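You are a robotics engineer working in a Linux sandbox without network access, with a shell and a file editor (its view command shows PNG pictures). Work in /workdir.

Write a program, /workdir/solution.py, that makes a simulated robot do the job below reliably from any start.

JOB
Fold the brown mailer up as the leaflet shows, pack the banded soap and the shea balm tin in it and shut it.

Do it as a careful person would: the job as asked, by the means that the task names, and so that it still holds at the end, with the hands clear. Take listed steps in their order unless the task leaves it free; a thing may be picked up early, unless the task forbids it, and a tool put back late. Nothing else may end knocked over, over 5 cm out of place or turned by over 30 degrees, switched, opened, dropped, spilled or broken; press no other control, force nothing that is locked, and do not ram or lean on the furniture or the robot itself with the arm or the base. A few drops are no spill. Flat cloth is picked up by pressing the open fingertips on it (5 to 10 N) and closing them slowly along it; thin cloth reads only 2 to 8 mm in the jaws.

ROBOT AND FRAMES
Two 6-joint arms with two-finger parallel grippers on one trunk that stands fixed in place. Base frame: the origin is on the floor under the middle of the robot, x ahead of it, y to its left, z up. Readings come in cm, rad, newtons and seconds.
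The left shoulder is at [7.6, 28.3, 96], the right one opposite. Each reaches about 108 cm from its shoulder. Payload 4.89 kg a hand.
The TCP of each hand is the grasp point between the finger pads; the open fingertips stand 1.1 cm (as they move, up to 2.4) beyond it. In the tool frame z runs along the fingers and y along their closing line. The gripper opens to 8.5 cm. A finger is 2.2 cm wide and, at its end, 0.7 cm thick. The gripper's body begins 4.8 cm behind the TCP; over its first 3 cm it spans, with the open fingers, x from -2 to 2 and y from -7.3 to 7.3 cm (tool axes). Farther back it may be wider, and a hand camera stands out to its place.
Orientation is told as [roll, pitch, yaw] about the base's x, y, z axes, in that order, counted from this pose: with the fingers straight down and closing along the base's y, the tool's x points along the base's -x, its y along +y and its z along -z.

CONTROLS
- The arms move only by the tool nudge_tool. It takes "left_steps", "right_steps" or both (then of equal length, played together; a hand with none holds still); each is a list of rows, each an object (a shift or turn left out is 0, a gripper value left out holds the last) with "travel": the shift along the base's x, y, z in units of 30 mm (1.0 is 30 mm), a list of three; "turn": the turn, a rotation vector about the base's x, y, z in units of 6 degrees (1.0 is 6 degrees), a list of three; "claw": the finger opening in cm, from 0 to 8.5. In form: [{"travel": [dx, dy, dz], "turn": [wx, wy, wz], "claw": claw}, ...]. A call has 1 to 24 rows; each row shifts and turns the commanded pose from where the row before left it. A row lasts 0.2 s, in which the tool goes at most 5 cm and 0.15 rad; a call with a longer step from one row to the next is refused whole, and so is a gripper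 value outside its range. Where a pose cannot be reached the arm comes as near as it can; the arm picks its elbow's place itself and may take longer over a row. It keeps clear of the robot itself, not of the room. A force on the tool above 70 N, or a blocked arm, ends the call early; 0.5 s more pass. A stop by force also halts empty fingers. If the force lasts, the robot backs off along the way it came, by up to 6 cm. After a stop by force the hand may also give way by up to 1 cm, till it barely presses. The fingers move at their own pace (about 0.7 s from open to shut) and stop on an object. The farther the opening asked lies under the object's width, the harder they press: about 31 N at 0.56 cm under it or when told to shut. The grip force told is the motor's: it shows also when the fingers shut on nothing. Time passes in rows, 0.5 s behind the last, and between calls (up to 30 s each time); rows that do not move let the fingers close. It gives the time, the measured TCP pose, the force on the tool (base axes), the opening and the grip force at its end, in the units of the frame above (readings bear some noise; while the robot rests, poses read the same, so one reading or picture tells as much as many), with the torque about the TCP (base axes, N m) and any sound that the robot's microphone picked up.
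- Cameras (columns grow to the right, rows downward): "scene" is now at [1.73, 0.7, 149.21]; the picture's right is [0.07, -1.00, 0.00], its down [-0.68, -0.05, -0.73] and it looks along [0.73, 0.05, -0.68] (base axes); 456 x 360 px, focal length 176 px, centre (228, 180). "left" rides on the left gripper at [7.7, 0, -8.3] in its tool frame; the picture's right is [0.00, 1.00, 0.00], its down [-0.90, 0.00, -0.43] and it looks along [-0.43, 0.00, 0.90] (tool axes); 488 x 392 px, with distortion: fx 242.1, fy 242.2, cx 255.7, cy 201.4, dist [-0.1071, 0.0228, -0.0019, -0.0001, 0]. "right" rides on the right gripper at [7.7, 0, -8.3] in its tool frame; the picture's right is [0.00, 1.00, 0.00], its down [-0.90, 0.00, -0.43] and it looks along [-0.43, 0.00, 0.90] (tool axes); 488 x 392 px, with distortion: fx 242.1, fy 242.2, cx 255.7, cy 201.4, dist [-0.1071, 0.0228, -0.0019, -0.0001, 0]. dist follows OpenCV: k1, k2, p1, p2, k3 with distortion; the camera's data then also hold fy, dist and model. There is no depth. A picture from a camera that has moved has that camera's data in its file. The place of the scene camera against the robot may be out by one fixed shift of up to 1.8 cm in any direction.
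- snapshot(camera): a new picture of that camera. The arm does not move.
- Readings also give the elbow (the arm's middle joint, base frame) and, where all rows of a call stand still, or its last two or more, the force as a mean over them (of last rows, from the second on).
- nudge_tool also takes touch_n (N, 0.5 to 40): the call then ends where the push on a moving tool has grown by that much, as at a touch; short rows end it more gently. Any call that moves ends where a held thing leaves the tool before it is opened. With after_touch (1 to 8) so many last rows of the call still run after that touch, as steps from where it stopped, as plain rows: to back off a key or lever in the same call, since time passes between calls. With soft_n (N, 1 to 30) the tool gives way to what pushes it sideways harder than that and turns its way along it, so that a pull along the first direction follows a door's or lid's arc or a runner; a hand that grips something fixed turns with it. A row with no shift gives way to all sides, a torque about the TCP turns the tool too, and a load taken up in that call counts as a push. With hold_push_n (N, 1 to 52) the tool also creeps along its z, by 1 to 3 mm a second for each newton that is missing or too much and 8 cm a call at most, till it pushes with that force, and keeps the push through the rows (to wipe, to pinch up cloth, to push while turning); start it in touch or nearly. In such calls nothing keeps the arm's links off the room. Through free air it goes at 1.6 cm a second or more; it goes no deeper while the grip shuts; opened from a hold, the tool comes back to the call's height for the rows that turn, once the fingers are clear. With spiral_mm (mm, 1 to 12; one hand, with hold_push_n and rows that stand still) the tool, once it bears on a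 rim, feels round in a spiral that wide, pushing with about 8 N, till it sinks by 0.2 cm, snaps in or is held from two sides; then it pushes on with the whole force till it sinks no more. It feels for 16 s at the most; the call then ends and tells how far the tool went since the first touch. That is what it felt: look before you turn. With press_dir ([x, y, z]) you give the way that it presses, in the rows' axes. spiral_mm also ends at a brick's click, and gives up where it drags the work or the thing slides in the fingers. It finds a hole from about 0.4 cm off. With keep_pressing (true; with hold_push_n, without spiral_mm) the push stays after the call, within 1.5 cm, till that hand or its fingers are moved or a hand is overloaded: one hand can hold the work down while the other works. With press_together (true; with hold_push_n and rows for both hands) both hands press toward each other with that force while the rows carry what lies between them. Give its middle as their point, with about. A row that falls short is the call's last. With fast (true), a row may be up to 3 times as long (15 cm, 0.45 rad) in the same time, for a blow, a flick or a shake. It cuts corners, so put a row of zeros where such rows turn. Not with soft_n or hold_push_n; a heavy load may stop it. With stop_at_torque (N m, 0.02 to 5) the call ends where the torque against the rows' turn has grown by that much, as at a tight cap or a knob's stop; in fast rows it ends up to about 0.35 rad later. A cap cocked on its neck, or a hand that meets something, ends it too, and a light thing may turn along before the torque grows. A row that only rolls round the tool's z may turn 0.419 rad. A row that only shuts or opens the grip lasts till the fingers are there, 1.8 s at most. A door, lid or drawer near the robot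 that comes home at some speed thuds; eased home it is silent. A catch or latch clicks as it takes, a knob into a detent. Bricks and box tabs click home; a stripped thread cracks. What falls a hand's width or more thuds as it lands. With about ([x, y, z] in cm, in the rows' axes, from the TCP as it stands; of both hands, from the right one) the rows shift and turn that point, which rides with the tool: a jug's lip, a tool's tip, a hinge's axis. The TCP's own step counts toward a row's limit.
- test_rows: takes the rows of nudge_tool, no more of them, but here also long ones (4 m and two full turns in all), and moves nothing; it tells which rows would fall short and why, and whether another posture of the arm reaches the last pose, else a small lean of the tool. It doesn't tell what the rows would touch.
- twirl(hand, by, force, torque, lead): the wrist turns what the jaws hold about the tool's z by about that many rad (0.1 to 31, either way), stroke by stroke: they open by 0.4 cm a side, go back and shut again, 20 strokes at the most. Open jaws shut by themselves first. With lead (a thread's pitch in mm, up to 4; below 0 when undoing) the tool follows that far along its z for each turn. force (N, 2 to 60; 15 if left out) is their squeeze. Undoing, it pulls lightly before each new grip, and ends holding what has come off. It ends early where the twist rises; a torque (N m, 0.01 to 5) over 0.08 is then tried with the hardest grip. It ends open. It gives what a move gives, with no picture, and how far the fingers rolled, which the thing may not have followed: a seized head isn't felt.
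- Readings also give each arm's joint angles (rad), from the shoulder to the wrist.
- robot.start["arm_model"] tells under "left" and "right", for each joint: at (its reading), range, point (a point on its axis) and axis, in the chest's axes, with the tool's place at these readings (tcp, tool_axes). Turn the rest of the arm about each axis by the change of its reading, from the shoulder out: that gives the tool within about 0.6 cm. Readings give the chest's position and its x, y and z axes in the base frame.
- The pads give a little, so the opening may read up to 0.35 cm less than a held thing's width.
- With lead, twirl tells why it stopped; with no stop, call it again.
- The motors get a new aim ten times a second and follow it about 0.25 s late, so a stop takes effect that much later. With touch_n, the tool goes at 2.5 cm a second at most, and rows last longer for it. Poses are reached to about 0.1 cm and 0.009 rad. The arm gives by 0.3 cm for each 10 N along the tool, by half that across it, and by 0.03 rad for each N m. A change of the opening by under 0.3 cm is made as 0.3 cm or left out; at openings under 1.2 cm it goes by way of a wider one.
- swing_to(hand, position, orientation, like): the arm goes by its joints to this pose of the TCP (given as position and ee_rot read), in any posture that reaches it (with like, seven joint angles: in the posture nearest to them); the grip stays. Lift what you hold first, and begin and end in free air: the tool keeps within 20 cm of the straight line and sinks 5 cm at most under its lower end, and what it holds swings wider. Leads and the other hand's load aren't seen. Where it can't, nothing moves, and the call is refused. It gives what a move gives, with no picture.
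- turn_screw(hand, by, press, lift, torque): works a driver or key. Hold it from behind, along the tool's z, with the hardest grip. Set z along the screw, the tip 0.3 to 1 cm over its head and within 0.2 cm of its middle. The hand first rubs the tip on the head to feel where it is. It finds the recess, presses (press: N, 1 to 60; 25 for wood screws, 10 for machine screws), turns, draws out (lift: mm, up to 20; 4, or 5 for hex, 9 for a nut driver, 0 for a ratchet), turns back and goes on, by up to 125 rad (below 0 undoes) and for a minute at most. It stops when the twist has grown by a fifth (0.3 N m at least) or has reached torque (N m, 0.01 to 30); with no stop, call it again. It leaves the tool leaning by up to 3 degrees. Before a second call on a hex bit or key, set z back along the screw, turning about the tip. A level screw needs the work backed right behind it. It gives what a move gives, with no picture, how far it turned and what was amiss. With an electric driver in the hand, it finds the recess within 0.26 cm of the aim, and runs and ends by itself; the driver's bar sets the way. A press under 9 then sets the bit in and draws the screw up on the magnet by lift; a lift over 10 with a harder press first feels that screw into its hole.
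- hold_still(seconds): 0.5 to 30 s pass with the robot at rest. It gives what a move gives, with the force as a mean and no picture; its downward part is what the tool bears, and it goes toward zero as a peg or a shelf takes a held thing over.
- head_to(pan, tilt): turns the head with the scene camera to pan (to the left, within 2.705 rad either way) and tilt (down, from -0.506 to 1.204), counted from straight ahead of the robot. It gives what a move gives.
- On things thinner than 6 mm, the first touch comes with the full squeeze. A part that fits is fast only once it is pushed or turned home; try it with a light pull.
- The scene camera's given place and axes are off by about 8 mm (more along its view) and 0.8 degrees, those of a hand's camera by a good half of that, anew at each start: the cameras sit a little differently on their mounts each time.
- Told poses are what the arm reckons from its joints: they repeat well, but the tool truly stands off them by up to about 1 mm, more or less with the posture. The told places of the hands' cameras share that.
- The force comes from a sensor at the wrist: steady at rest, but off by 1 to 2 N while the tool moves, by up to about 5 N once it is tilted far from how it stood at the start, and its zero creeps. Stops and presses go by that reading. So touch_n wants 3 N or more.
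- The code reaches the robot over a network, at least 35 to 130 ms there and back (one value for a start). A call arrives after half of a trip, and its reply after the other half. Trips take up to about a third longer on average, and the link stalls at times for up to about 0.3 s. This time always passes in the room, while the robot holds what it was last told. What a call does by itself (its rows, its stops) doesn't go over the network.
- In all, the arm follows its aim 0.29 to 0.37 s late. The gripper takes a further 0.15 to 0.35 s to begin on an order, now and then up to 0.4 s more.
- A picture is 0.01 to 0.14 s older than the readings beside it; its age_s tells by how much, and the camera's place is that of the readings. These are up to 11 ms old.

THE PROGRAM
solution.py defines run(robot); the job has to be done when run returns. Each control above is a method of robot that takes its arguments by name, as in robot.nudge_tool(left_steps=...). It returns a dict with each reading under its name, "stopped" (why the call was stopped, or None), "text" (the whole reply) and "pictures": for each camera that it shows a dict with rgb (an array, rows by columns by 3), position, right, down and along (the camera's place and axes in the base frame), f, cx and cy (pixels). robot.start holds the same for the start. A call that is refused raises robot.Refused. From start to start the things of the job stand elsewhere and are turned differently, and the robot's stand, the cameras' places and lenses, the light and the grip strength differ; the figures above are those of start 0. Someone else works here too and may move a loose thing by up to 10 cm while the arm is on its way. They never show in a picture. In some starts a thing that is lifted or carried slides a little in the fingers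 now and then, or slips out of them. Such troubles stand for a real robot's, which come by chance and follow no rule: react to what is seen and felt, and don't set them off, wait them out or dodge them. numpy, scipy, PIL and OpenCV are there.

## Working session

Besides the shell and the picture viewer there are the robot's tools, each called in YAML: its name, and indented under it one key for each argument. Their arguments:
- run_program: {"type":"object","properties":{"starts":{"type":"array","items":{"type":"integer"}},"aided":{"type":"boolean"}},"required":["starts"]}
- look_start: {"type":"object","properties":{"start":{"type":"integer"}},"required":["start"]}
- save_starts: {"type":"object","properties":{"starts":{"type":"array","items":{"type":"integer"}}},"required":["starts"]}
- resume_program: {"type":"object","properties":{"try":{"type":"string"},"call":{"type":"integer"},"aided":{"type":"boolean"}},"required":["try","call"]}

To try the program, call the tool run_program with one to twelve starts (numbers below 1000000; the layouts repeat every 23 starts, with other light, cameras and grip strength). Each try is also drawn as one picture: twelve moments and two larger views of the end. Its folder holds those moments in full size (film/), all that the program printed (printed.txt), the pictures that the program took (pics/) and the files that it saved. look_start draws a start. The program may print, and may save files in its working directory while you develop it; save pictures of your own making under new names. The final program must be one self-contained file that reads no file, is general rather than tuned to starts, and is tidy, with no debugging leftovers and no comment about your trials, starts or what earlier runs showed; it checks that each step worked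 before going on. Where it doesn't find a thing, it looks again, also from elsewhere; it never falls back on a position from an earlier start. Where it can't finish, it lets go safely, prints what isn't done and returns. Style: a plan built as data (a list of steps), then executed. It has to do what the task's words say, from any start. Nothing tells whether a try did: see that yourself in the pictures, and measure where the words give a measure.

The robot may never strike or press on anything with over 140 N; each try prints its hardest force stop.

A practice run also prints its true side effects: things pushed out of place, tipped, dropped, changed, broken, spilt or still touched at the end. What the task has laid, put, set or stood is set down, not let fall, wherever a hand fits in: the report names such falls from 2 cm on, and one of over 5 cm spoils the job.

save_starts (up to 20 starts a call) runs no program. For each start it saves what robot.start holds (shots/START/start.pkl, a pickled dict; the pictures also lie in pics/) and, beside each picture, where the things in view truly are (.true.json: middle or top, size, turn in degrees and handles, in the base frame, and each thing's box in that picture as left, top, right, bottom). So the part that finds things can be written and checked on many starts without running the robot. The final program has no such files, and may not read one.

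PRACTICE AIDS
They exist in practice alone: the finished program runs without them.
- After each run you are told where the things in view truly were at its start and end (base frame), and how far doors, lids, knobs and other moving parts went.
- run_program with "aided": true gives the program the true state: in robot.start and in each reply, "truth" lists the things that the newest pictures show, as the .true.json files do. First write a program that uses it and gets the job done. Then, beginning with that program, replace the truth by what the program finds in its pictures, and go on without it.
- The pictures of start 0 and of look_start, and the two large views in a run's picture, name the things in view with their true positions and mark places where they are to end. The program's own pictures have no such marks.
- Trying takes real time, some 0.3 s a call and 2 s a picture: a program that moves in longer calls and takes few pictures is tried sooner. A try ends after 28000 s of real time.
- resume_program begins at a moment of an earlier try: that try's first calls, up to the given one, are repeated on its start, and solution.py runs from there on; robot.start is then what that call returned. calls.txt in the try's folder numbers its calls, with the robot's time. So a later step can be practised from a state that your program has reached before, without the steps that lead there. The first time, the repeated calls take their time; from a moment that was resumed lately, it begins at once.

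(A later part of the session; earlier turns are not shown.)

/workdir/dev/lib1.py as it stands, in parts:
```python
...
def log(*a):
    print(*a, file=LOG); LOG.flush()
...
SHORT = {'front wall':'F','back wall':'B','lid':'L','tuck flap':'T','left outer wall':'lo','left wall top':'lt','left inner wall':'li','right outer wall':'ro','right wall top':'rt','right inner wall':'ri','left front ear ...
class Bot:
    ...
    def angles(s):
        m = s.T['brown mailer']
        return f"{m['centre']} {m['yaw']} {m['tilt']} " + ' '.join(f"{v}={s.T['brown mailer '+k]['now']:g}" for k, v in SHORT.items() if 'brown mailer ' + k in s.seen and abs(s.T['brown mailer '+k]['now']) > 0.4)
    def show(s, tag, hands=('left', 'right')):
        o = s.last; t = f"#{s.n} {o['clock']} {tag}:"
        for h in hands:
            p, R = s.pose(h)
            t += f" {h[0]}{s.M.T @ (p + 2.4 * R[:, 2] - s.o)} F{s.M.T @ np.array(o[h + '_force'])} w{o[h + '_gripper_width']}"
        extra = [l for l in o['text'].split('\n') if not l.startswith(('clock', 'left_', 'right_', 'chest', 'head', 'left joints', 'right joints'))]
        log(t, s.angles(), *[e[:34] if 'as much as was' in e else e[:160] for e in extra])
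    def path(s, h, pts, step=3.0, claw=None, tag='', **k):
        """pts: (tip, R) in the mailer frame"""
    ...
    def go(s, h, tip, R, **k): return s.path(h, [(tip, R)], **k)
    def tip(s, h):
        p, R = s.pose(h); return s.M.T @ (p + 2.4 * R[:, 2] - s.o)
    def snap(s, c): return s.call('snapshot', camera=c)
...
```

```bash
cd /workdir
cat > dev/kin.py <<'EOF'
import numpy as np
from scipy.spatial.transform import Rotation as Rot
def unit(v):
    v = np.asarray(v, float); return v / np.linalg.norm(v)
def zx(z, x):
    z = unit(z); x = np.asarray(x, float); x = unit(x - z * (x @ z))
    return np.column_stack([x, np.cross(z, x), z])
def rz(d): return Rot.from_euler('z', d, degrees=True).as_matrix()
def sd(a): return np.sin(np.radians(a))
def cd(a): return np.cos(np.radians(a))
UP = np.array([0, 0, 1.0])
def chain(h, tcp, R):
    s = 1 if h == 'left' else -1
    B = np.array([6.0, 42.0 * s, 96.0]); z = R[:, 2]
    W = tcp - 24.2 * z; d = (W - B)[:2]; r = np.linalg.norm(d)
    phi = np.arctan2(d[1], d[0]) + s * np.arcsin(min(1, 13.4 / r))
    e = np.array([np.cos(phi), np.sin(phi), 0]); n = np.array([-e[1], e[0], 0]); m = -s * n
    a5 = unit(np.cross(z, n)); P4 = W - 10 * a5
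    x, y = (P4 - B) @ e, P4[2] - 96; D = np.hypot(x, y)
    a = np.arctan2(y, x) + np.arccos(np.clip((42.5**2 + D * D - 39.2**2) / (2 * 42.5 * D), -1, 1))
    E = B + 42.5 * (np.cos(a) * e + np.sin(a) * UP); F = P4 - 12.7 * m
    q6 = s * np.arctan2(np.cross(a5, -R[:, 0]) @ -z, a5 @ -R[:, 0])
    fa = np.arctan2(F[2] - E[2], (F - E) @ e)
    q4 = np.pi / 2 + np.arctan2(a5[2], a5 @ e) - fa
    caps = dict(upper=(B + 13.8 * m, E + 13.8 * m, 5), elbow=(E + 2.7 * m, E + 14.7 * m, 5.5), fore=(E + 0.7 * m, F, 3.8), w1=(F - 2 * m, F + 12 * m, 4),
                w2=(P4 - a5, W + a5, 4), w3=(W - 2 * z, W + 8 * z, 4), body=(W + 10 * z, W + 15 * z, 4.2),
                link=(tcp - 7 * z - 5.3 * R[:, 1], tcp - 7 * z + 5.3 * R[:, 1], 2), fing=(tcp - 5 * z, tcp + 1 * z, 1.5), cam=(tcp - 10 * z + 7.7 * R[:, 0], tcp - 10 * z + 4 * R[:, 0], 2.5))
    return dict(slack=81.7 - D, q6=q6, q4=q4, sing=np.degrees(np.arcsin(np.linalg.norm(np.cross(z, n)).clip(0, 1))), caps=caps, phi=phi)
def segd(a, b, c, d):
    u, v, w = b - a, d - c, a - c
    A, Bq, C, D, E = u @ u, u @ v, v @ v, u @ w, v @ w
    den = A * C - Bq * Bq
    s = np.clip((Bq * E - C * D) / den, 0, 1) if den > 1e-9 else 0
    t = np.clip((Bq * s + E) / C, 0, 1); s = np.clip((Bq * t - D) / A, 0, 1)
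    return np.linalg.norm(w + s * u - t * v)
def gap(cl, cr):
    return min((segd(a[0], a[1], b[0], b[1]) - a[2] - b[2], i, j) for i, a in cl['caps'].items() for j, b in cr['caps'].items())
def lean(az, tilt, cam):
    """wrist leans towards azimuth az by tilt; camera side towards azimuth cam"""
    return Rot.from_rotvec(np.radians(tilt) * np.array([-sd(az), cd(az), 0])).as_matrix() @ zx([0, 0, -1], [cd(cam), sd(cam), 0])
if __name__ == '__main__':
    R0 = np.diag([-1., 1, -1])
    for h, p in (('left', [52.31, 33.86, 100.01]), ('right', [53.25, -17.46, 105.06])):
        c = chain(h, np.array(p), R0); print(c['q6'], c['q4'], c['slack'], c['caps']['fore'])
EOF
python3 dev/kin.py
cat > /tmp/t.py <<'EOF'
import sys; sys.path.insert(0,'dev')
from kin import *
o=np.array([74.2,25.9,74]); M=rz(-27)
def C(h,tip,R):
    R=M@R; return chain(h,o+M@np.array(tip,float)-2.4*R[:,2],R)
def chk(n,l,r):
    a,b=C('left',*l),C('right',*r); g=gap(a,b)
    print(n,'L slack %.1f q6 %.2f sing %d | R slack %.1f q6 %.2f sing %d | gap %.1f'%(a['slack'],a['q6'],a['sing'],b['slack'],b['q6'],b['sing'],g[0]),g[1:])
chk('front',([-6,-11.6,0],lean(180,0,180)),([5,-1,0.5],lean(-60,35,-60)))
chk('front',([-6,-11.6,0],lean(180,15,180)),([5,-1,0.5],lean(-50,40,-50)))
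chk('left',([-21.5,2,0],lean(180,0,90)),([0,0,0.5],lean(-90,35,-90)))
chk('right',([21.5,2,0],lean(180,0,90)),([0,0,0.5],lean(-90,50,-90)))
chk('tuck',([0,26.6,0],lean(180,0,180)),([0,0,0.5],lean(-90,50,-90)))
EOF
python3 /tmp/t.py
```

```text
-0.11499661230309982 1.9432656885764306 36.692029553303335 (array([  4.64784773,  41.13916388, 138.47552996]), array([ 40.91880807,  45.32868547, 124.21      ]), 3.8)
0.22460551782438762 1.8051745203210845 28.494113978631994 (array([  9.15921945, -40.56020831, 138.36373841]), array([ 46.32974651, -32.06822   , 129.26      ]), 3.8)
front L slack 30.7 q6 -0.30 sing 90 | R slack 4.2 q6 -1.10 sing 57 | gap 4.1 ('body', 'link')
front L slack 37.6 q6 -0.32 sing 85 | R slack 2.6 q6 -1.33 sing 50 | gap 8.3 ('body', 'link')
left L slack 43.1 q6 -2.22 sing 90 | R slack 9.3 q6 -0.46 sing 72 | gap 9.2 ('link', 'link')
right L slack 1.1 q6 -1.92 sing 90 | R slack 11.9 q6 -0.39 sing 65 | gap 10.5 ('link', 'link')
tuck L slack 12.0 q6 -0.73 sing 90 | R slack 11.9 q6 -0.39 sing 65 | gap 20.3 ('link', 'fing')
```

```bash
cd /workdir && python3 - <<'EOF'
s=open('dev/lib1.py').read()
s+='''
def lean(az, tilt, cam):
    return Rot.from_rotvec(np.radians(tilt) * np.array([-sd(az), cd(az), 0])).as_matrix() @ zx([0, 0, -1], [cd(cam), sd(cam), 0])
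def refit(b):
    T = b.T; b.o = np.array(T['brown mailer']['centre'][:2] + [74.0])
    P, Q = [[0, 0]], [b.o[:2].copy()]
    for n, p in (('left outer wall', (-8.8, 0)), ('right outer wall', (8.8, 0)), ('front wall', (0, -5.15)), ('back wall', (0, 5.15))):
        if 'brown mailer ' + n in b.seen: P.append(p); Q.append(T['brown mailer ' + n]['pivot'][:2])
    y = T['brown mailer']['yaw']
    if len(P) > 3:
        P = np.array(P) @ [1, 1j]; Q = np.array(Q) @ [1, 1j]
        y = np.clip(np.degrees(np.angle(np.vdot(P - P.mean(), Q - Q.mean()))), y - 0.5, y + 0.5)
        c = Q.mean() - P.mean() * np.exp(1j * np.radians(y)); b.o[:2] = c.real, c.imag
    b.M = rz(y)
def hold(b, h, uv, R, depth=1.2, z0=8):
    b.holder = None
    low = 1.1 * abs(R[2, 0]) + 0.7 * abs(R[2, 1])
    b.path(h, [([*uv, z0], R), ([*uv, low + 1], R)], claw=0)
    b.go(h, [*uv, low + 0.3 - depth], R, step=0.4, tag='hold'); b.holder = h
def ang(b, n): return b.T['brown mailer ' + {v: k for k, v in SHORT.items()}[n]]['now']
def here(b, h): return b.M.T @ (b.cmd[h][0] + 2.4 * b.cmd[h][1][:, 2] - b.o), b.M.T @ b.cmd[h][1]
def shift(b, h, d, **k):
    p, R = here(b, h); return b.go(h, p + d, R, **k)
'''
open('dev/lib1.py','w').write(s)
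EOF
cat dev/lib1.py > solution.py; cat >> solution.py <<'EOF'
def edge_lift(b, h, hinge, out, r, R, name, push=0.2, upto=(0, 3, 10, 20, 35, 50)):
    hinge = np.array([*hinge, 0.]); out = np.array([*out, 0.]); Z = np.array([0, 0, 1.])
    p = hinge + out * (r + 1.3)
    b.path(h, [(p + 9 * Z, R), (p + 0.5 * Z, R)], claw=0)
    z = 0.05 + 1.1 * abs(R[2, 0]) + 0.7 * abs(R[2, 1])
    b.go(h, p + z * Z, R, tag='low')
    for a in upto:
        b.go(h, hinge + out * (r * cd(a) + 0.7 - push) + Z * (z + r * sd(a) * 0.93), R, step=0.4, tag=f'arc{a}')
        if a >= 10 and ang(b, name) < 1: break
    shift(b, h, out * 3, tag='release'); shift(b, h, 9 * Z)
def run(robot):
    b = Bot(robot); refit(b)
    hold(b, 'right', (4, 0), lean(-60, 35, -60))
    edge_lift(b, 'left', (-4, -5.15), (0, -1), 5.75, lean(180, 0, 180), 'F')
    b.snap('left'); refit(b)
    edge_lift(b, 'left', (-15.25, 2.5), (-1, 0), 5.5, lean(180, 0, 270), 'li')
    b.snap('left'); refit(b)
    b.go('left', [-5, 20, 12], lean(180, 0, 180)); b.snap('left')
    edge_lift(b, 'left', (3, 20.9), (0, 1), 5.05, lean(180, 0, 180), 'T')
    b.snap('left')
EOF
```

```text
(no output)
```

run_program:
  starts: [8]
  aided: true

```text
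start 8: the program ran to its end; ended at 42 s after 31 calls; force stops 0; side effects: soap mailer is still touched; picture: runs/009_start8/film.png
truly, at the start (base frame, cm): brown mailer middle [74.2, 25.9, 74.1], turned -27.0 degrees; banded soap middle [93.9, -1.0, 75.0], turned -136.0 degrees; brown mailer inside top [74.4, 26.2, 74.3], turned -27.0 degrees; shea balm tin middle [102.0, 15.3, 74.9], turned -10.0 degrees; brown mailer left back ear middle [68.2, 37.8, 74.1], turned to 0.0 degrees (shut 90.0, open 0.0); brown mailer left inner wall middle [58.0, 34.0, 74.1], turned to -0.0 degrees (shut 90.0, open 0.0); gift tray middle [53.0, 56.6, 75.4], turned -45.0 degrees; brown mailer left lid wing middle [72.6, 44.6, 74.1], turned to 0.0 degrees (shut 90.0, open 0.0); brown mailer left wall top middle [60.8, 32.6, 74.1], turned to -0.0 degrees (shut 90.0, open 0.0); brown mailer left outer wall middle [63.7, 31.2, 74.1], turned to -0.0 degrees (shut 90.0, open 0.0); brown mailer back wall middle [77.8, 33.1, 74.1], turned to -0.0 degrees (shut 90.0, open 0.0); brown mailer left front ear middle [61.1, 23.6, 74.1], turned to -0.0 degrees (shut 90.0, open 0.0); brown mailer lid middle [81.4, 40.1, 74.1], turned to -0.0 degrees (shut 90.0, open 0.0); brown mailer tuck flap middle [84.8, 46.8, 74.1], turned to -0.0 degrees (shut 90.0, open 0.0); brown mailer front wall middle [70.6, 18.7, 74.1], turned to 0.0 degrees (shut 90.0, open 0.0); brown mailer right lid wing middle [90.2, 35.7, 74.1], turned to 0.0 degrees (shut 90.0, open 0.0)
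truly, at the end (base frame, cm): brown mailer middle [74.3, 25.9, 74.1], turned -27.0 degrees; brown mailer inside top [74.5, 26.3, 74.3], turned -27.0 degrees; shea balm tin middle [102.0, 15.3, 74.9], turned -10.0 degrees; brown mailer right outer wall middle [84.8, 20.6, 74.1], turned to 0.0 degrees (shut 90.0, open 0.0); brown mailer front wall middle [70.7, 18.7, 74.1], turned to 0.0 degrees (shut 90.0, open 0.0); brown mailer right front ear middle [80.4, 14.0, 74.2], turned to 0.0 degrees (shut 90.0, open 0.0); brown mailer right wall top middle [87.7, 19.2, 74.2], turned to -0.0 degrees (shut 90.0, open 0.0); brown mailer back wall middle [78.0, 33.1, 74.1], turned to 0.0 degrees (shut 90.0, open 0.0); brown mailer right back ear middle [87.5, 28.1, 74.1], turned to 0.0 degrees (shut 90.0, open 0.0); brown mailer right inner wall middle [90.5, 17.7, 74.2], turned to -0.0 degrees (shut 90.0, open 0.0); brown mailer tuck flap middle [84.9, 46.9, 74.3], turned to 0.1 degrees (shut 90.0, open 0.0); brown mailer left outer wall middle [63.8, 31.2, 74.1], turned to 0.0 degrees (shut 90.0, open 0.0); brown mailer left front ear middle [61.2, 23.7, 74.2], turned to 0.0 degrees (shut 90.0, open 0.0); brown mailer lid middle [81.5, 40.1, 74.2], turned to 0.5 degrees (shut 90.0, open 0.0); brown mailer right lid wing middle [90.3, 35.8, 74.2], turned to 0.0 degrees (shut 90.0, open 0.0); brown mailer left back ear middle [68.3, 37.8, 74.2], turned to 0.0 degrees (shut 90.0, open 0.0)
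truly, parts that move: brown mailer left back ear turns from 90 (shut) to 0 (open) degrees: 0 at the start, 0 to 0 on the way, 0 at the end; brown mailer left inner wall turns from 90 (shut) to 0 (open) degrees: -0 at the start, -0 to 28.5 on the way, 8.9 at the end; brown mailer left lid wing turns from 90 (shut) to 0 (open) degrees: 0 at the start, 0 to 0 on the way, -0 at the end; brown mailer left wall top turns from 90 (shut) to 0 (open) degrees: -0 at the start, -0 to 16.8 on the way, 2.3 at the end; brown mailer left outer wall turns from 90 (shut) to 0 (open) degrees: -0 at the start, -0 to 3.6 on the way, 0 at the end; brown mailer back wall turns from 90 (shut) to 0 (open) degrees: -0 at the start, -0 to 1.2 on the way, 0 at the end; brown mailer left front ear turns from 90 (shut) to 0 (open) degrees: -0 at the start, -0 to -0 on the way, 0 at the end; brown mailer lid turns from 90 (shut) to 0 (open) degrees: -0 at the start, -0 to 1.5 on the way, 0.5 at the end
```

```bash
cd /workdir; cat $(ls -d runs/* | tail -1)/log.txt
```

```text
#1 4.4 : r[4.06 0.03 1.71] F[-0.71  0.76  0.4 ] w0.0 [74.2, 25.9, 74.1] -27.0 0 
#2 6.1 hold: r[4.05 0.02 0.85] F[-4.07 -4.38 17.5 ] w0.0 [74.2, 25.9, 74.1] -27.0 0 
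#3 9.7 : l[ -4.11 -12.22   0.53] F[-0.45  0.    0.6 ] w0.0 r[4.07 0.04 0.85] F[-4.39 -4.42 18.4 ] w0.0 [74.2, 25.9, 74.1] -27.0 0 
#4 10.6 low: l[ -4.12 -12.26   0.04] F[-0.36  0.49  0.6 ] w0.0 r[4.07 0.04 0.85] F[-4.07 -3.93 18.2 ] w0.0 [74.2, 25.9, 74.1] -27.0 0 
#5 11.6 arc0: l[ -4.15 -11.48   0.04] F[-0.   -1.34  0.9 ] w0.0 r[4.07 0.05 0.85] F[-3.58 -3.35 17.7 ] w0.0 [74.2, 25.9, 74.1] -27.0 0 
#6 12.4 arc3: l[ -4.18 -11.41   0.34] F[-0.36  0.05 -0.4 ] w0.0 r[4.07 0.05 0.85] F[-3.89 -3.39 17.6 ] w0.0 [74.2, 25.9, 74.1] -27.0 0 
#7 13.5 arc10: l[ -4.12 -11.23   0.99] F[ 0.13 -0.27 -0.5 ] w0.0 r[4.07 0.06 0.85] F[-3.72 -3.75 18.4 ] w0.0 [74.3, 25.9, 74.1] -27.0 0 
#8 14.5 release: l[ -4.16 -14.28   1.  ] F[-0.76  0.4   0.2 ] w0.0 r[4.08 0.06 0.85] F[-3.8  -2.46 17.2 ] w0.0 [74.3, 25.9, 74.1] -27.0 0 
#9 15.8 : l[ -4.14 -14.26   9.98] F[-0.22  0.22  0.  ] w0.0 r[4.08 0.06 0.85] F[-3.04 -3.08 17.7 ] w0.0 [74.3, 25.9, 74.1] -27.0 0 
#11 19.5 : l[-22.26   2.48   0.56] F[-0.18 -0.09  0.3 ] w0.0 r[4.03 0.06 0.85] F[-4.09 -2.54 18.5 ] w0.0 [74.3, 25.9, 74.1] -27.0 0 
#12 20.3 low: l[-22.23   2.49   0.09] F[-0.09  0.18  0.9 ] w0.0 r[4.03 0.06 0.85] F[-3.42 -3.2  18.2 ] w0.0 [74.3, 25.9, 74.1] -27.0 0 
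#13 21.4 arc0: l[-21.49   2.49   0.08] F[-2.95 -0.6   0.4 ] w0.0 r[4.03 0.07 0.85] F[-3.42 -2.53 17.7 ] w0.0 [74.3, 25.9, 74.1] -27.0 0 
#14 22.2 arc3: l[-21.49   2.49   0.31] F[-2.41 -0.56  0.1 ] w0.0 r[4.04 0.08 0.84] F[-3.07 -2.57 17.7 ] w0.0 [74.3, 25.9, 74.1] -27.0 0 lo=0.9
#15 23.3 arc10: l[-21.39   2.52   0.97] F[-3.9  0.6  0. ] w0.0 r[4.04 0.08 0.84] F[-3.07 -2.57 17.5 ] w0.0 [74.3, 25.9, 74.1] -27.0 0 lo=2.1 lt=2.3 li=2.2
#16 24.5 arc20: l[-21.23   2.51   1.85] F[-4.44  1.44  0.3 ] w0.0 r[4.05 0.08 0.84] F[-2.53 -2.08 17.6 ] w0.0 [74.3, 25.9, 74.1] -27.0 0 lo=3.6 lt=5 li=4.8
#17 25.9 arc35: l[-20.6    2.52   3.08] F[-5.77  0.31  1.6 ] w0.0 r[4.08 0.09 0.84] F[-1.95 -1.67 17.4 ] w0.0 [74.3, 25.9, 74.1] -27.0 0 lo=1.1 lt=14.1 li=14
#18 27.4 arc50: l[-19.63   2.54   4.19] F[-6.35 -0.54  3.7 ] w0.0 r[4.09 0.09 0.84] F[-1.47 -1.31 17.4 ] w0.0 [74.3, 25.9, 74.1] -27.0 0 lt=16.8 li=28.5
#19 28.4 release: l[-22.44   2.43   4.11] F[0.45 0.   0.1 ] w0.0 r[4.09 0.09 0.84] F[-1.68 -1.98 17.8 ] w0.0 [74.3, 25.9, 74.1] -27.0 0 lt=2.3 li=8.9
#20 30.5 : l[-22.39   2.5   12.98] F[-0.31 -0.49  0.  ] w0.0 r[4.09 0.09 0.84] F[-2.09 -1.4  17.5 ] w0.0 [74.3, 25.9, 74.1] -27.0 0 lt=2.3 li=8.9
#22 33.6 : l[-5.16 20.03 12.04] F[-0.18 -0.76  0.2 ] w0.0 r[4.05 0.07 0.84] F[-2.37 -1.08 18.  ] w0.0 [74.3, 25.9, 74.1] -27.0 0 
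#24 35.7 : l[ 2.86 27.27  0.6 ] F[ 0.   -0.22  0.7 ] w0.0 r[4.05 0.07 0.84] F[-2.45 -1.8  18.1 ] w0.0 [74.3, 25.9, 74.1] -27.0 0 
#25 36.5 low: l[ 2.88 27.28  0.13] F[ 0.13 -0.04  0.3 ] w0.0 r[4.05 0.07 0.84] F[-1.92 -1.3  17.9 ] w0.0 [74.3, 25.9, 74.1] -27.0 0 
#26 37.6 arc0: l[ 2.83 26.64  0.13] F[-1.17  2.99  0.  ] w0.0 r[4.07 0.06 0.84] F[-2.1  -0.72 17.6 ] w0.0 [74.3, 25.9, 74.1] -27.0 0 
#27 38.4 arc3: l[ 2.86 26.67  0.42] F[-0.99  2.63  0.3 ] w0.0 r[4.07 0.06 0.84] F[-1.96 -1.44 18.2 ] w0.0 [74.3, 25.9, 74.1] -27.0 0 L=0.5
#28 39.5 arc10: l[ 2.83 26.6   0.96] F[-0.87  5.05 -0.1 ] w0.0 r[4.07 0.06 0.84] F[-2.32 -1.4  18.  ] w0.0 [74.3, 25.9, 74.1] -27.0 0 B=1.2 L=1.5
#29 40.3 release: l[ 2.83 29.38  0.93] F[-0.57 -1.97  2.4 ] w0.0 r[4.07 0.05 0.84] F[-1.96 -1.44 17.6 ] w0.0 [74.3, 25.9, 74.1] -27.0 0 L=0.5
#30 41.5 : l[ 2.82 29.44  9.9 ] F[-0.36  0.49  0.  ] w0.0 r[4.07 0.06 0.84] F[-2.05 -1.26 17.5 ] w0.0 [74.3, 25.9, 74.1] -27.0 0 L=0.5
```

```bash
cd /workdir
cat >> dev/lib1.py <<'EOF'
Z = np.array([0, 0, 1.])
def edge_lift(b, h, hinge, out, r, R, push=0.45, upto=60):
    hinge = np.array([*hinge, 0.]); out = np.array([*out, 0.])
    p = hinge + out * (r + 1.3)
    z = 0.05 + 1.1 * abs(R[2, 0]) + 0.7 * abs(R[2, 1])
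    b.path(h, [(p + 9 * Z, R), (p + 0.5 * Z, R), (p + z * Z, R)], claw=0)
    pts = [(hinge + out * (r * cd(a) + 0.7 - push) + Z * (z + r * sd(a) * 0.9), R) for a in np.arange(0, upto + 1, 5)]
    b.path(h, pts[:1], tag='preload')
    b.path(h, pts[1:], tag='arc')
EOF
cat dev/lib1.py > solution.py; cat >> solution.py <<'EOF'
def run(robot):
    b = Bot(robot); refit(b)
    hold(b, 'right', (4, 1), lean(-60, 35, -60), depth=1.6)
    edge_lift(b, 'left', (-4, -5.15), (0, -1), 5.75, lean(180, 0, 180))
    shift(b, 'left', [0, -4, 0]); shift(b, 'left', [-5, 0, 5]); b.holder = None
    shift(b, 'right', [0, 0, 8]); RR = lean(-90, 45, 0); U = 3
    b.go('right', [U, -16, 8], RR)
    b.snap('left'); refit(b)
    RL = lean(90, 15, 90)
    b.path('left', [([0, 4, 8], RL), ([0, 4, 0], RL)], claw=8.5)
    b.go('left', [0, 4, -2.2], RL, step=0.5); b.holder = 'left'
    b.path('right', [([U, -13, 1], RR), ([U, -9.5, 1.2], RR)])
    def at(a, r=4.0): return ([U, -5.15 - r * cd(a) - 0.7 * sd(a), 0.15 + r * sd(a) - 0.7 * cd(a)], RR)
    for a in (110, 130, 150, 165, 178):
        b.path('right', [at(x) for x in np.linspace(45, a, 10)], tag=f'push{a}')
        b.path('right', [at(x) for x in np.linspace(a, 45, 8)], tag=f'back')
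    b.snap('right'); b.snap('left')
    RR = lean(-90, 45, 0)
    for a in (55, 30, 5):
        b.path('right', [([U, -12, 8], RR), ([U, -3, 8], RR)] + [([U, -5.15 - 4.8 * cd(x) + 0.7 * sd(x), 0.15 + 4.8 * sd(x) + 0.7 * cd(x)], RR) for x in np.linspace(110, a, 8)], tag=f'rev{a}')
        b.path('right', [([U, -5.15 - 5 * cd(x) + 0.7 * sd(x), 0.15 + 5 * sd(x) + 0.7 * cd(x)], RR) for x in np.linspace(a, 110, 5)] + [([U, -3, 8], RR)], tag='off')
EOF
```

```text
(no output)
```

run_program:
  starts: [8]
  aided: true

```text
start 8: the program ran to its end; ended at 72 s after 31 calls; force stops 0; side effects: soap mailer back is still touched; picture: runs/010_start8/film.png
truly, at the start (base frame, cm): brown mailer middle [74.2, 25.9, 74.1], turned -27.0 degrees; banded soap middle [93.9, -1.0, 75.0], turned -136.0 degrees; brown mailer inside top [74.4, 26.2, 74.3], turned -27.0 degrees; shea balm tin middle [102.0, 15.3, 74.9], turned -10.0 degrees; brown mailer left back ear middle [68.2, 37.8, 74.1], turned to 0.0 degrees (shut 90.0, open 0.0); brown mailer left inner wall middle [58.0, 34.0, 74.1], turned to -0.0 degrees (shut 90.0, open 0.0); gift tray middle [53.0, 56.6, 75.4], turned -45.0 degrees; brown mailer left lid wing middle [72.6, 44.6, 74.1], turned to 0.0 degrees (shut 90.0, open 0.0); brown mailer left wall top middle [60.8, 32.6, 74.1], turned to -0.0 degrees (shut 90.0, open 0.0); brown mailer left outer wall middle [63.7, 31.2, 74.1], turned to -0.0 degrees (shut 90.0, open 0.0); brown mailer back wall middle [77.8, 33.1, 74.1], turned to -0.0 degrees (shut 90.0, open 0.0); brown mailer left front ear middle [61.1, 23.6, 74.1], turned to -0.0 degrees (shut 90.0, open 0.0); brown mailer lid middle [81.4, 40.1, 74.1], turned to -0.0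 degrees (shut 90.0, open 0.0); brown mailer tuck flap middle [84.8, 46.8, 74.1], turned to -0.0 degrees (shut 90.0, open 0.0); brown mailer front wall middle [70.6, 18.7, 74.1], turned to 0.0 degrees (shut 90.0, open 0.0); brown mailer right lid wing middle [90.2, 35.7, 74.1], turned to 0.0 degrees (shut 90.0, open 0.0)
truly, at the end (base frame, cm): brown mailer middle [74.3, 25.9, 74.2], turned -27.0 degrees; banded soap middle [93.9, -1.0, 75.0], turned -136.0 degrees; brown mailer inside top [74.5, 26.2, 74.3], turned -27.0 degrees; brown mailer back wall middle [78.0, 33.1, 74.1], turned to 0.1 degrees (shut 90.0, open 0.0); brown mailer front wall middle [70.7, 18.7, 74.2], turned to 0.0 degrees (shut 90.0, open 0.0); brown mailer right back ear middle [87.5, 28.1, 74.2], turned to 0.0 degrees (shut 90.0, open 0.0); brown mailer left back ear middle [68.3, 37.8, 74.2], turned to 0.1 degrees (shut 90.0, open 0.0); brown mailer lid middle [81.5, 40.1, 74.2], turned to -0.0 degrees (shut 90.0, open 0.0); brown mailer right outer wall middle [84.8, 20.6, 74.2], turned to 0.0 degrees (shut 90.0, open 0.0); brown mailer left outer wall middle [63.8, 31.1, 74.2], turned to 0.1 degrees (shut 90.0, open 0.0); brown mailer right front ear middle [80.4, 14.0, 74.2], turned to 0.0 degrees (shut 90.0, open 0.0); brown mailer right lid wing middle [90.3, 35.8, 74.2], turned to 0.0 degrees (shut 90.0, open 0.0); brown mailer left lid wing middle [72.7, 44.6, 74.2], turned to 0.0 degrees (shut 90.0, open 0.0); brown mailer right wall top middle [87.7, 19.2, 74.2], turned to -0.0 degrees (shut 90.0, open 0.0); brown mailer left wall top middle [60.9, 32.6, 74.2], turned to -0.0 degrees (shut 90.0, open 0.0); brown mailer left front ear middle [61.2, 23.6, 74.2], turned to -0.0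 degrees (shut 90.0, open 0.0)
truly, parts that move: brown mailer left back ear turns from 90 (shut) to 0 (open) degrees: 0 at the start, 0 to 0.1 on the way, 0.1 at the end; brown mailer left inner wall turns from 90 (shut) to 0 (open) degrees: -0 at the start, -0 to -0 on the way, -0 at the end; brown mailer left lid wing turns from 90 (shut) to 0 (open) degrees: 0 at the start, 0 to 0 on the way, 0 at the end; brown mailer left wall top turns from 90 (shut) to 0 (open) degrees: -0 at the start, -0 to -0 on the way, -0 at the end; brown mailer left outer wall turns from 90 (shut) to 0 (open) degrees: -0 at the start, -0 to 0.1 on the way, 0.1 at the end; brown mailer back wall turns from 90 (shut) to 0 (open) degrees: -0 at the start, -0 to 0.1 on the way, 0.1 at the end; brown mailer left front ear turns from 90 (shut) to 0 (open) degrees: -0 at the start, -0 to -0 on the way, -0 at the end; brown mailer lid turns from 90 (shut) to 0 (open) degrees: -0 at the start, -0 to -0 on the way, -0 at the end
```

```bash
cd /workdir; cat $(ls -d runs/* | tail -1)/log.txt
```

```text
#1 4.6 : r[3.98 1.13 1.67] F[-1.12  1.12  0.5 ] w0.0 [74.2, 25.9, 74.1] -27.0 0 
#2 6.5 hold: r[4.04 1.08 0.83] F[-5.87 -6.16 24.8 ] w0.0 [74.2, 25.9, 74.1] -27.0 0 
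#3 10.3 : l[ -4.09 -12.24   0.12] F[-0.27  0.09  0.1 ] w0.0 r[4.05 1.1  0.83] F[-5.6  -5.36 24.4 ] w0.0 [74.2, 25.9, 74.1] -27.0 0 
#4 11.2 preload: l[ -4.11 -11.23   0.26] F[ 0.04 -1.65  3.2 ] w0.0 r[4.06 1.1  0.83] F[-5.06 -5.32 24.4 ] w0.0 [74.2, 25.9, 74.1] -27.0 0 
#5 15.0 arc: l[-4.05 -8.27  4.53] F[-0.27 -0.58 -0.3 ] w0.0 r[4.06 1.11 0.83] F[-5.28 -5.09 24.5 ] w0.0 [74.2, 25.9, 74.1] -27.0 0 
#6 16.2 : l[ -4.11 -12.29   4.5 ] F[-0.13  0.49  0.1 ] w0.0 r[4.06 1.11 0.83] F[-5.19 -4.82 24.6 ] w0.0 [74.2, 25.9, 74.1] -27.0 0 
#7 17.4 : l[ -9.05 -12.25   9.5 ] F[ 0.49  0.36 -0.4 ] w0.0 r[4.07 1.12 0.83] F[-4.39 -4.42 24.3 ] w0.0 [74.3, 25.9, 74.1] -27.0 0 
#8 18.7 : r[4.05 1.09 7.28] F[-0.76  1.07 -0.8 ] w0.0 [74.2, 25.9, 74.2] -27.0 0 
#9 21.1 : r[  2.94 -15.95   8.03] F[-1.03  2.06  0.1 ] w0.0 [74.2, 25.9, 74.2] -27.0 0 
#11 24.8 : l[-0.06  3.96  0.03] F[-0.27  0.09  0.1 ] w8.49 [74.2, 25.9, 74.2] -27.0 0 
#12 26.5 : l[ 0.05  4.05 -0.79] F[-6.17 -3.98 30.9 ] w8.56 [74.2, 25.9, 74.2] -27.0 0 
#13 28.1 : r[ 2.9  -9.51  1.26] F[-1.12  1.12 -0.4 ] w0.0 l[ 0.06  4.05 -0.79] F[-5.77 -4.34 31.3 ] w8.56 [74.2, 25.9, 74.2] -27.0 0 
#14 31.6 push110: r[ 2.94 -4.44  4.21] F[-0.22  1.79 -0.3 ] w0.0 l[ 0.06  4.05 -0.79] F[-5.55 -3.89 31.5 ] w8.56 [74.3, 25.9, 74.2] -27.0 0 
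#15 33.8 back: r[ 2.96 -8.42  2.5 ] F[-0.27  1.88 -0.1 ] w0.0 l[ 0.07  4.06 -0.79] F[-5.86 -3.49 31.4 ] w8.56 [74.3, 25.9, 74.2] -27.0 0 
#16 36.5 push130: r[ 2.98 -3.08  3.69] F[-0.63  1.92  0.2 ] w0.0 l[ 0.08  4.06 -0.79] F[-5.41 -3.71 31.  ] w8.56 [74.3, 25.9, 74.2] -27.0 0 
#17 38.7 back: r[ 2.99 -8.46  2.54] F[-1.16  2.55  0.3 ] w0.0 l[ 0.09  4.07 -0.79] F[-5.5  -3.09 31.4 ] w8.56 [74.3, 25.9, 74.2] -27.0 0 
#18 41.3 push150: r[ 2.97 -2.    2.83] F[-0.89  1.79 -0.1 ] w0.0 l[ 0.09  4.07 -0.79] F[-5.1  -3.89 31.4 ] w8.56 [74.3, 25.9, 74.2] -27.0 0 
#19 43.6 back: r[ 3.01 -8.42  2.53] F[-1.52  1.92  0.5 ] w0.0 l[ 0.1   4.08 -0.78] F[-5.19 -3.04 31.4 ] w8.56 [74.3, 25.9, 74.2] -27.0 0 
#20 46.2 push165: r[ 2.94 -1.45  1.96] F[-0.98  1.97  0.1 ] w0.0 l[ 0.11  4.08 -0.78] F[-4.92 -3.58 31.7 ] w8.56 [74.3, 25.9, 74.2] -27.0 0 
#21 48.5 back: r[ 2.96 -8.42  2.57] F[-0.54  2.41 -0.2 ] w0.0 l[ 0.11  4.08 -0.78] F[-5.46 -2.73 31.3 ] w8.56 [74.3, 25.9, 74.2] -27.0 0 
#22 51.1 push178: r[ 2.97 -1.14  1.05] F[-1.21  2.64  0.6 ] w0.0 l[ 0.1   4.09 -0.78] F[-4.29 -3.49 30.8 ] w8.56 [74.3, 25.9, 74.2] -27.0 0 
#23 53.4 back: r[ 2.96 -8.41  2.59] F[-0.8   2.28 -0.2 ] w0.0 l[ 0.11  4.09 -0.78] F[-4.79 -2.5  31.  ] w8.56 [74.3, 25.9, 74.2] -27.0 0 
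#26 57.4 rev55: r[ 2.97 -7.2   4.55] F[-1.34  1.79  0.2 ] w0.0 l[ 0.12  4.09 -0.79] F[-6.44 -3.67 31.5 ] w8.56 [74.3, 25.9, 74.2] -27.0 0 
#27 59.5 off: r[ 2.98 -3.    8.03] F[-0.8   1.61 -0.2 ] w0.0 l[ 0.13  4.1  -0.78] F[-5.63 -3.71 31.1 ] w8.56 [74.3, 25.9, 74.2] -27.0 0 
#28 63.5 rev30: r[ 2.95 -8.9   3.2 ] F[-1.12  2.46  0.6 ] w0.0 l[ 0.14  4.11 -0.79] F[-4.25 -1.79 30.6 ] w8.56 [74.3, 25.9, 74.2] -27.0 0 
#29 65.5 off: r[ 2.93 -2.97  8.  ] F[-1.16  2.1  -0.2 ] w0.0 l[ 0.14  4.11 -0.79] F[-3.31 -1.88 30.3 ] w8.56 [74.3, 25.9, 74.2] -27.0 0 
#30 69.6 rev5: r[ 2.97 -9.82  1.34] F[-1.07  2.15  0.6 ] w0.0 l[ 0.15  4.12 -0.79] F[-3.62 -2.15 31.  ] w8.56 [74.3, 25.9, 74.2] -27.0 0 
#31 71.6 off: r[ 2.92 -3.    8.04] F[-0.89  2.01 -0.4 ] w0.0 l[ 0.15  4.12 -0.79] F[-3.89 -2.28 30.4 ] w8.56 [74.3, 25.9, 74.2] -27.0 0 
```

```bash
cd /workdir && python3 - <<'EOF'
s=open('dev/lib1.py').read()
s=s.replace("""            t += f" {h[0]}{s.M.T @ (p + 2.4 * R[:, 2] - s.o)} F{s.M.T @ np.array(o[h + '_force'])} w{o[h + '_gripper_width']}"
""","""            f = s.M.T @ np.array(o[h + '_force'])
            if h == s.holder: t += f" H{f[2]:.0f}"; continue
            t += " %s(%.2f %.2f %.2f) F(%.1f %.1f %.1f)" % (h[0], *(s.M.T @ (p + 2.4 * R[:, 2] - s.o)), *f)
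            if o[h + '_gripper_width'] > 0.02: t += f" w{o[h + '_gripper_width']}"
""")
s=s.replace("""        return f"{m['centre']} {m['yaw']} {m['tilt']} " +""","""        d = s.M.T @ (np.array(m['centre']) - s.o); dy = m['yaw'] - np.degrees(np.arctan2(s.M[1, 0], s.M[0, 0]))
        pre = 'MOVED(%.1f %.1f %.1f y%.0f t%d) ' % (*d, dy, m['tilt']) if np.hypot(*d[:2]) > 0.16 or abs(dy) > 1.1 or m['tilt'] else ''
        return pre +""")
open('dev/lib1.py','w').write(s)
r=open('solution.py').read(); r=r[r.index('def run(robot)'):]
r=r.replace("edge_lift(b, 'left', (-4, -5.15), (0, -1), 5.75, lean(180, 0, 180))","edge_lift(b, 'left', (-9.8, -5.15), (0, -1), 5.5, lean(180, 0, 180), upto=75)\n    if ang(b, 'F') < 20: return")
open('solution.py','w').write(s+r)
EOF
```

```text
(no output)
```

run_program:
  starts: [8]
  aided: true

```text
start 8: the program ran to its end; ended at 15 s after 5 calls; force stops 0; side effects: soap mailer is still touched; picture: runs/011_start8/film.png
truly, at the start (base frame, cm): brown mailer middle [74.2, 25.9, 74.1], turned -27.0 degrees; banded soap middle [93.9, -1.0, 75.0], turned -136.0 degrees; brown mailer inside top [74.4, 26.2, 74.3], turned -27.0 degrees; shea balm tin middle [102.0, 15.3, 74.9], turned -10.0 degrees; brown mailer left back ear middle [68.2, 37.8, 74.1], turned to 0.0 degrees (shut 90.0, open 0.0); brown mailer left inner wall middle [58.0, 34.0, 74.1], turned to -0.0 degrees (shut 90.0, open 0.0); gift tray middle [53.0, 56.6, 75.4], turned -45.0 degrees; brown mailer left lid wing middle [72.6, 44.6, 74.1], turned to 0.0 degrees (shut 90.0, open 0.0); brown mailer left wall top middle [60.8, 32.6, 74.1], turned to -0.0 degrees (shut 90.0, open 0.0); brown mailer left outer wall middle [63.7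, 31.2, 74.1], turned to -0.0 degrees (shut 90.0, open 0.0); brown mailer back wall middle [77.8, 33.1, 74.1], turned to -0.0 degrees (shut 90.0, open 0.0); brown mailer left front ear middle [61.1, 23.6, 74.1], turned to -0.0 degrees (shut 90.0, open 0.0); brown mailer lid middle [81.4, 40.1, 74.1], turned to -0.0 degrees (shut 90.0, open 0.0); brown mailer tuck flap middle [84.8, 46.8, 74.1], turned to -0.0 degrees (shut 90.0, open 0.0); brown mailer front wall middle [70.6, 18.7, 74.1], turned to 0.0 degrees (shut 90.0, open 0.0); brown mailer right lid wing middle [90.2, 35.7, 74.1], turned to 0.0 degrees (shut 90.0, open 0.0)
truly, at the end (base frame, cm): brown mailer middle [74.2, 25.9, 74.1], turned -27.0 degrees; banded soap middle [93.9, -1.0, 75.0], turned -136.0 degrees; brown mailer inside top [74.4, 26.2, 74.3], turned -27.0 degrees; brown mailer left front ear middle [61.1, 23.6, 74.2], turned to -0.0 degrees (shut 90.0, open 0.0); brown mailer right outer wall middle [84.7, 20.6, 74.1], turned to 0.0 degrees (shut 90.0, open 0.0); brown mailer front wall middle [70.6, 18.7, 74.1], turned to 0.0 degrees (shut 90.0, open 0.0); brown mailer back wall middle [77.9, 33.1, 74.1], turned to 0.0 degrees (shut 90.0, open 0.0); brown mailer left outer wall middle [63.7, 31.2, 74.1], turned to 0.0 degrees (shut 90.0, open 0.0); brown mailer right front ear middle [80.3, 14.0, 74.2], turned to 0.0 degrees (shut 90.0, open 0.0); brown mailer right back ear middle [87.4, 28.1, 74.1], turned to 0.0 degrees (shut 90.0, open 0.0); brown mailer right wall top middle [87.6, 19.2, 74.2], turned to -0.0 degrees (shut 90.0, open 0.0); brown mailer left wall top middle [60.9, 32.6, 74.2], turned to -0.0 degrees (shut 90.0, open 0.0); brown mailer left inner wall middle [58.0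, 34.0, 74.2], turned to -0.0 degrees (shut 90.0, open 0.0); brown mailer right inner wall middle [90.4, 17.7, 74.2], turned to -0.0 degrees (shut 90.0, open 0.0); brown mailer left back ear middle [68.2, 37.8, 74.2], turned to 0.0 degrees (shut 90.0, open 0.0); brown mailer lid middle [81.4, 40.1, 74.2], turned to -0.0 degrees (shut 90.0, open 0.0)
truly, parts that move: brown mailer left back ear turns from 90 (shut) to 0 (open) degrees: 0 at the start, 0 to 0 on the way, 0 at the end; brown mailer left inner wall turns from 90 (shut) to 0 (open) degrees: -0 at the start, -0 to -0 on the way, -0 at the end; brown mailer left lid wing turns from 90 (shut) to 0 (open) degrees: 0 at the start, 0 to 0 on the way, 0 at the end; brown mailer left wall top turns from 90 (shut) to 0 (open) degrees: -0 at the start, -0 to -0 on the way, -0 at the end; brown mailer left outer wall turns from 90 (shut) to 0 (open) degrees: -0 at the start, -0 to -0 on the way, 0 at the end; brown mailer back wall turns from 90 (shut) to 0 (open) degrees: -0 at the start, -0 to -0 on the way, 0 at the end; brown mailer left front ear turns from 90 (shut) to 0 (open) degrees: -0 at the start, -0 to -0 on the way, -0 at the end; brown mailer lid turns from 90 (shut) to 0 (open) degrees: -0 at the start, -0 to -0 on the way, -0 at the end
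```

```bash
cd /workdir; cat $(ls -d runs/* | tail -1)/log.txt
```

```text
#1 4.6 : r(4.01 1.11 1.68) F(-1.4 1.1 0.3) 
#2 6.5 hold: r(3.99 1.09 0.83) F(-5.9 -6.2 24.5) 
#3 10.1 : l(-9.86 -12.03 0.12) F(0.4 -0.4 0.5) H24 
#4 11.0 preload: l(-9.83 -11.00 0.26) F(0.3 -2.6 4.1) H24 
#5 15.4 arc: l(-9.85 -6.90 4.83) F(-0.5 -0.0 -0.1) H25 
```

```bash
cd /workdir && sed -i "s/    def show(s, tag, hands=('left', 'right')):/    quiet = False\n    def show(s, tag, hands=('left', 'right')):\n        if s.quiet and not s.last['stopped'] and 'reach' not in s.last['text'] and not tag: return/" dev/lib1.py && cat dev/lib1.py > solution.py; cat >> solution.py <<'EOF'
def run(robot):
    b = Bot(robot); refit(b); b.quiet = True
    hold(b, 'right', (4, 1), lean(-60, 35, -60), depth=1.8)
    for name, e, out, R, half, z, claw in (
        ('F back z0', (-4, -10.9), (0, -1), lean(180, 0, 180), 0.7, -0.05, 0),
        ('F back z-.2', (-4, -10.9), (0, -1), lean(180, 0, 180), 0.7, -0.2, 0),
        ('F back lean5', (-4, -10.9), (0, -1), lean(270, 5, 180), 0.7, 0.0, 0),
        ('li side z0', (-20.75, -2.5), (-1, 0), lean(180, 0, 180), 1.1, -0.05, 0),
        ('F side z0', (-4, -10.9), (0, -1), lean(180, 0, 270), 1.1, -0.05, 0),
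        ('li back z0', (-20.75, -2.5), (-1, 0), lean(180, 0, 270), 0.7, -0.05, 0),
        ):
        e = np.array([*e, 0.]); out = np.array([*out, 0.])
        p = e + out * (half + 0.5)
        b.path('left', [(p + 3 * Z, R), (p + 0.5 * Z, R), (p + z * Z, R)], claw=claw)
        t = name
        for d in (-0.2, 0, 0.1, 0.2, 0.3, 0.4, 0.5, 0.7):
            b.go('left', e + out * (half - d) + z * Z, R)
            q = b.tip('left'); f = b.M.T @ b.last['left_force']
            t += ' | %.2f %.2f F%.1f %.1f' % (half - (q - e) @ out, q[2], f @ out, f[2])
        log(t, b.angles())
        if name in ('F back z0', 'F side z0'): b.snap('left')
        shift(b, 'left', out); shift(b, 'left', 3 * Z); refit(b)
EOF
```

```text
(no output)
```

run_program:
  starts: [8]
  aided: true

```text
start 8: the program ran to its end; ended at 73 s after 70 calls; force stops 0; side effects: soap mailer is still touched; picture: runs/012_start8/film.png
truly, at the start (base frame, cm): brown mailer middle [74.2, 25.9, 74.1], turned -27.0 degrees; banded soap middle [93.9, -1.0, 75.0], turned -136.0 degrees; brown mailer inside top [74.4, 26.2, 74.3], turned -27.0 degrees; shea balm tin middle [102.0, 15.3, 74.9], turned -10.0 degrees; brown mailer left back ear middle [68.2, 37.8, 74.1], turned to 0.0 degrees (shut 90.0, open 0.0); brown mailer left inner wall middle [58.0, 34.0, 74.1], turned to -0.0 degrees (shut 90.0, open 0.0); gift tray middle [53.0, 56.6, 75.4], turned -45.0 degrees; brown mailer left lid wing middle [72.6, 44.6, 74.1], turned to 0.0 degrees (shut 90.0, open 0.0); brown mailer left wall top middle [60.8, 32.6, 74.1], turned to -0.0 degrees (shut 90.0, open 0.0); brown mailer left outer wall middle [63.7, 31.2, 74.1], turned to -0.0 degrees (shut 90.0, open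 0.0); brown mailer back wall middle [77.8, 33.1, 74.1], turned to -0.0 degrees (shut 90.0, open 0.0); brown mailer left front ear middle [61.1, 23.6, 74.1], turned to -0.0 degrees (shut 90.0, open 0.0); brown mailer lid middle [81.4, 40.1, 74.1], turned to -0.0 degrees (shut 90.0, open 0.0); brown mailer tuck flap middle [84.8, 46.8, 74.1], turned to -0.0 degrees (shut 90.0, open 0.0); brown mailer front wall middle [70.6, 18.7, 74.1], turned to 0.0 degrees (shut 90.0, open 0.0); brown mailer right lid wing middle [90.2, 35.7, 74.1], turned to 0.0 degrees (shut 90.0, open 0.0)
truly, at the end (base frame, cm): brown mailer middle [74.8, 26.1, 74.1], turned -28.0 degrees; brown mailer inside top [75.0, 26.4, 74.3], turned -28.0 degrees; brown mailer left inner wall middle [58.8, 34.7, 74.2], turned to 0.3 degrees (shut 90.0, open 0.0); brown mailer right outer wall middle [85.1, 20.5, 74.2], turned to 0.2 degrees (shut 90.0, open 0.0); brown mailer left wall top middle [61.6, 33.2, 74.2], turned to 0.3 degrees (shut 90.0, open 0.0); brown mailer front wall middle [71.0, 19.0, 74.2], turned to 0.1 degrees (shut 90.0, open 0.0); brown mailer back wall middle [78.6, 33.2, 74.2], turned to 0.0 degrees (shut 90.0, open 0.0); brown mailer right front ear middle [80.5, 14.0, 74.2], turned to 0.1 degrees (shut 90.0, open 0.0); brown mailer right back ear middle [88.0, 27.9, 74.2], turned to 0.1 degrees (shut 90.0, open 0.0); brown mailer right wall top middle [87.9, 18.9, 74.2], turned to -0.0 degrees (shut 90.0, open 0.0); brown mailer left outer wall middle [64.4, 31.6, 74.2], turned to 0.2 degrees (shut 90.0, open 0.0); brown mailer left front ear middle [61.6, 24.2, 74.2], turned to 0.0 degrees (shut 90.0, open 0.0); brown mailer right inner wall middle [90.7, 17.4, 74.2],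 turned to -0.0 degrees (shut 90.0, open 0.0); brown mailer left back ear middle [69.1, 38.1, 74.2], turned to 0.0 degrees (shut 90.0, open 0.0); brown mailer lid middle [82.3, 40.1, 74.2], turned to -0.1 degrees (shut 90.0, open 0.0); brown mailer right lid wing middle [91.0, 35.5, 74.2], turned to 0.0 degrees (shut 90.0, open 0.0)
truly, parts that move: brown mailer left back ear turns from 90 (shut) to 0 (open) degrees: 0 at the start, 0 to 0 on the way, 0 at the end; brown mailer left inner wall turns from 90 (shut) to 0 (open) degrees: -0 at the start, -0 to 0.3 on the way, 0.3 at the end; brown mailer left lid wing turns from 90 (shut) to 0 (open) degrees: 0 at the start, 0 to 0 on the way, 0 at the end; brown mailer left wall top turns from 90 (shut) to 0 (open) degrees: -0 at the start, -0 to 0.3 on the way, 0.3 at the end; brown mailer left outer wall turns from 90 (shut) to 0 (open) degrees: -0 at the start, -0 to 0.2 on the way, 0.2 at the end; brown mailer back wall turns from 90 (shut) to 0 (open) degrees: -0 at the start, -0 to 0.1 on the way, 0 at the end; brown mailer left front ear turns from 90 (shut) to 0 (open) degrees: -0 at the start, -0 to -0 on the way, 0 at the end; brown mailer lid turns from 90 (shut) to 0 (open) degrees: -0 at the start, -0.1 to -0 on the way, -0.1 at the end
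```

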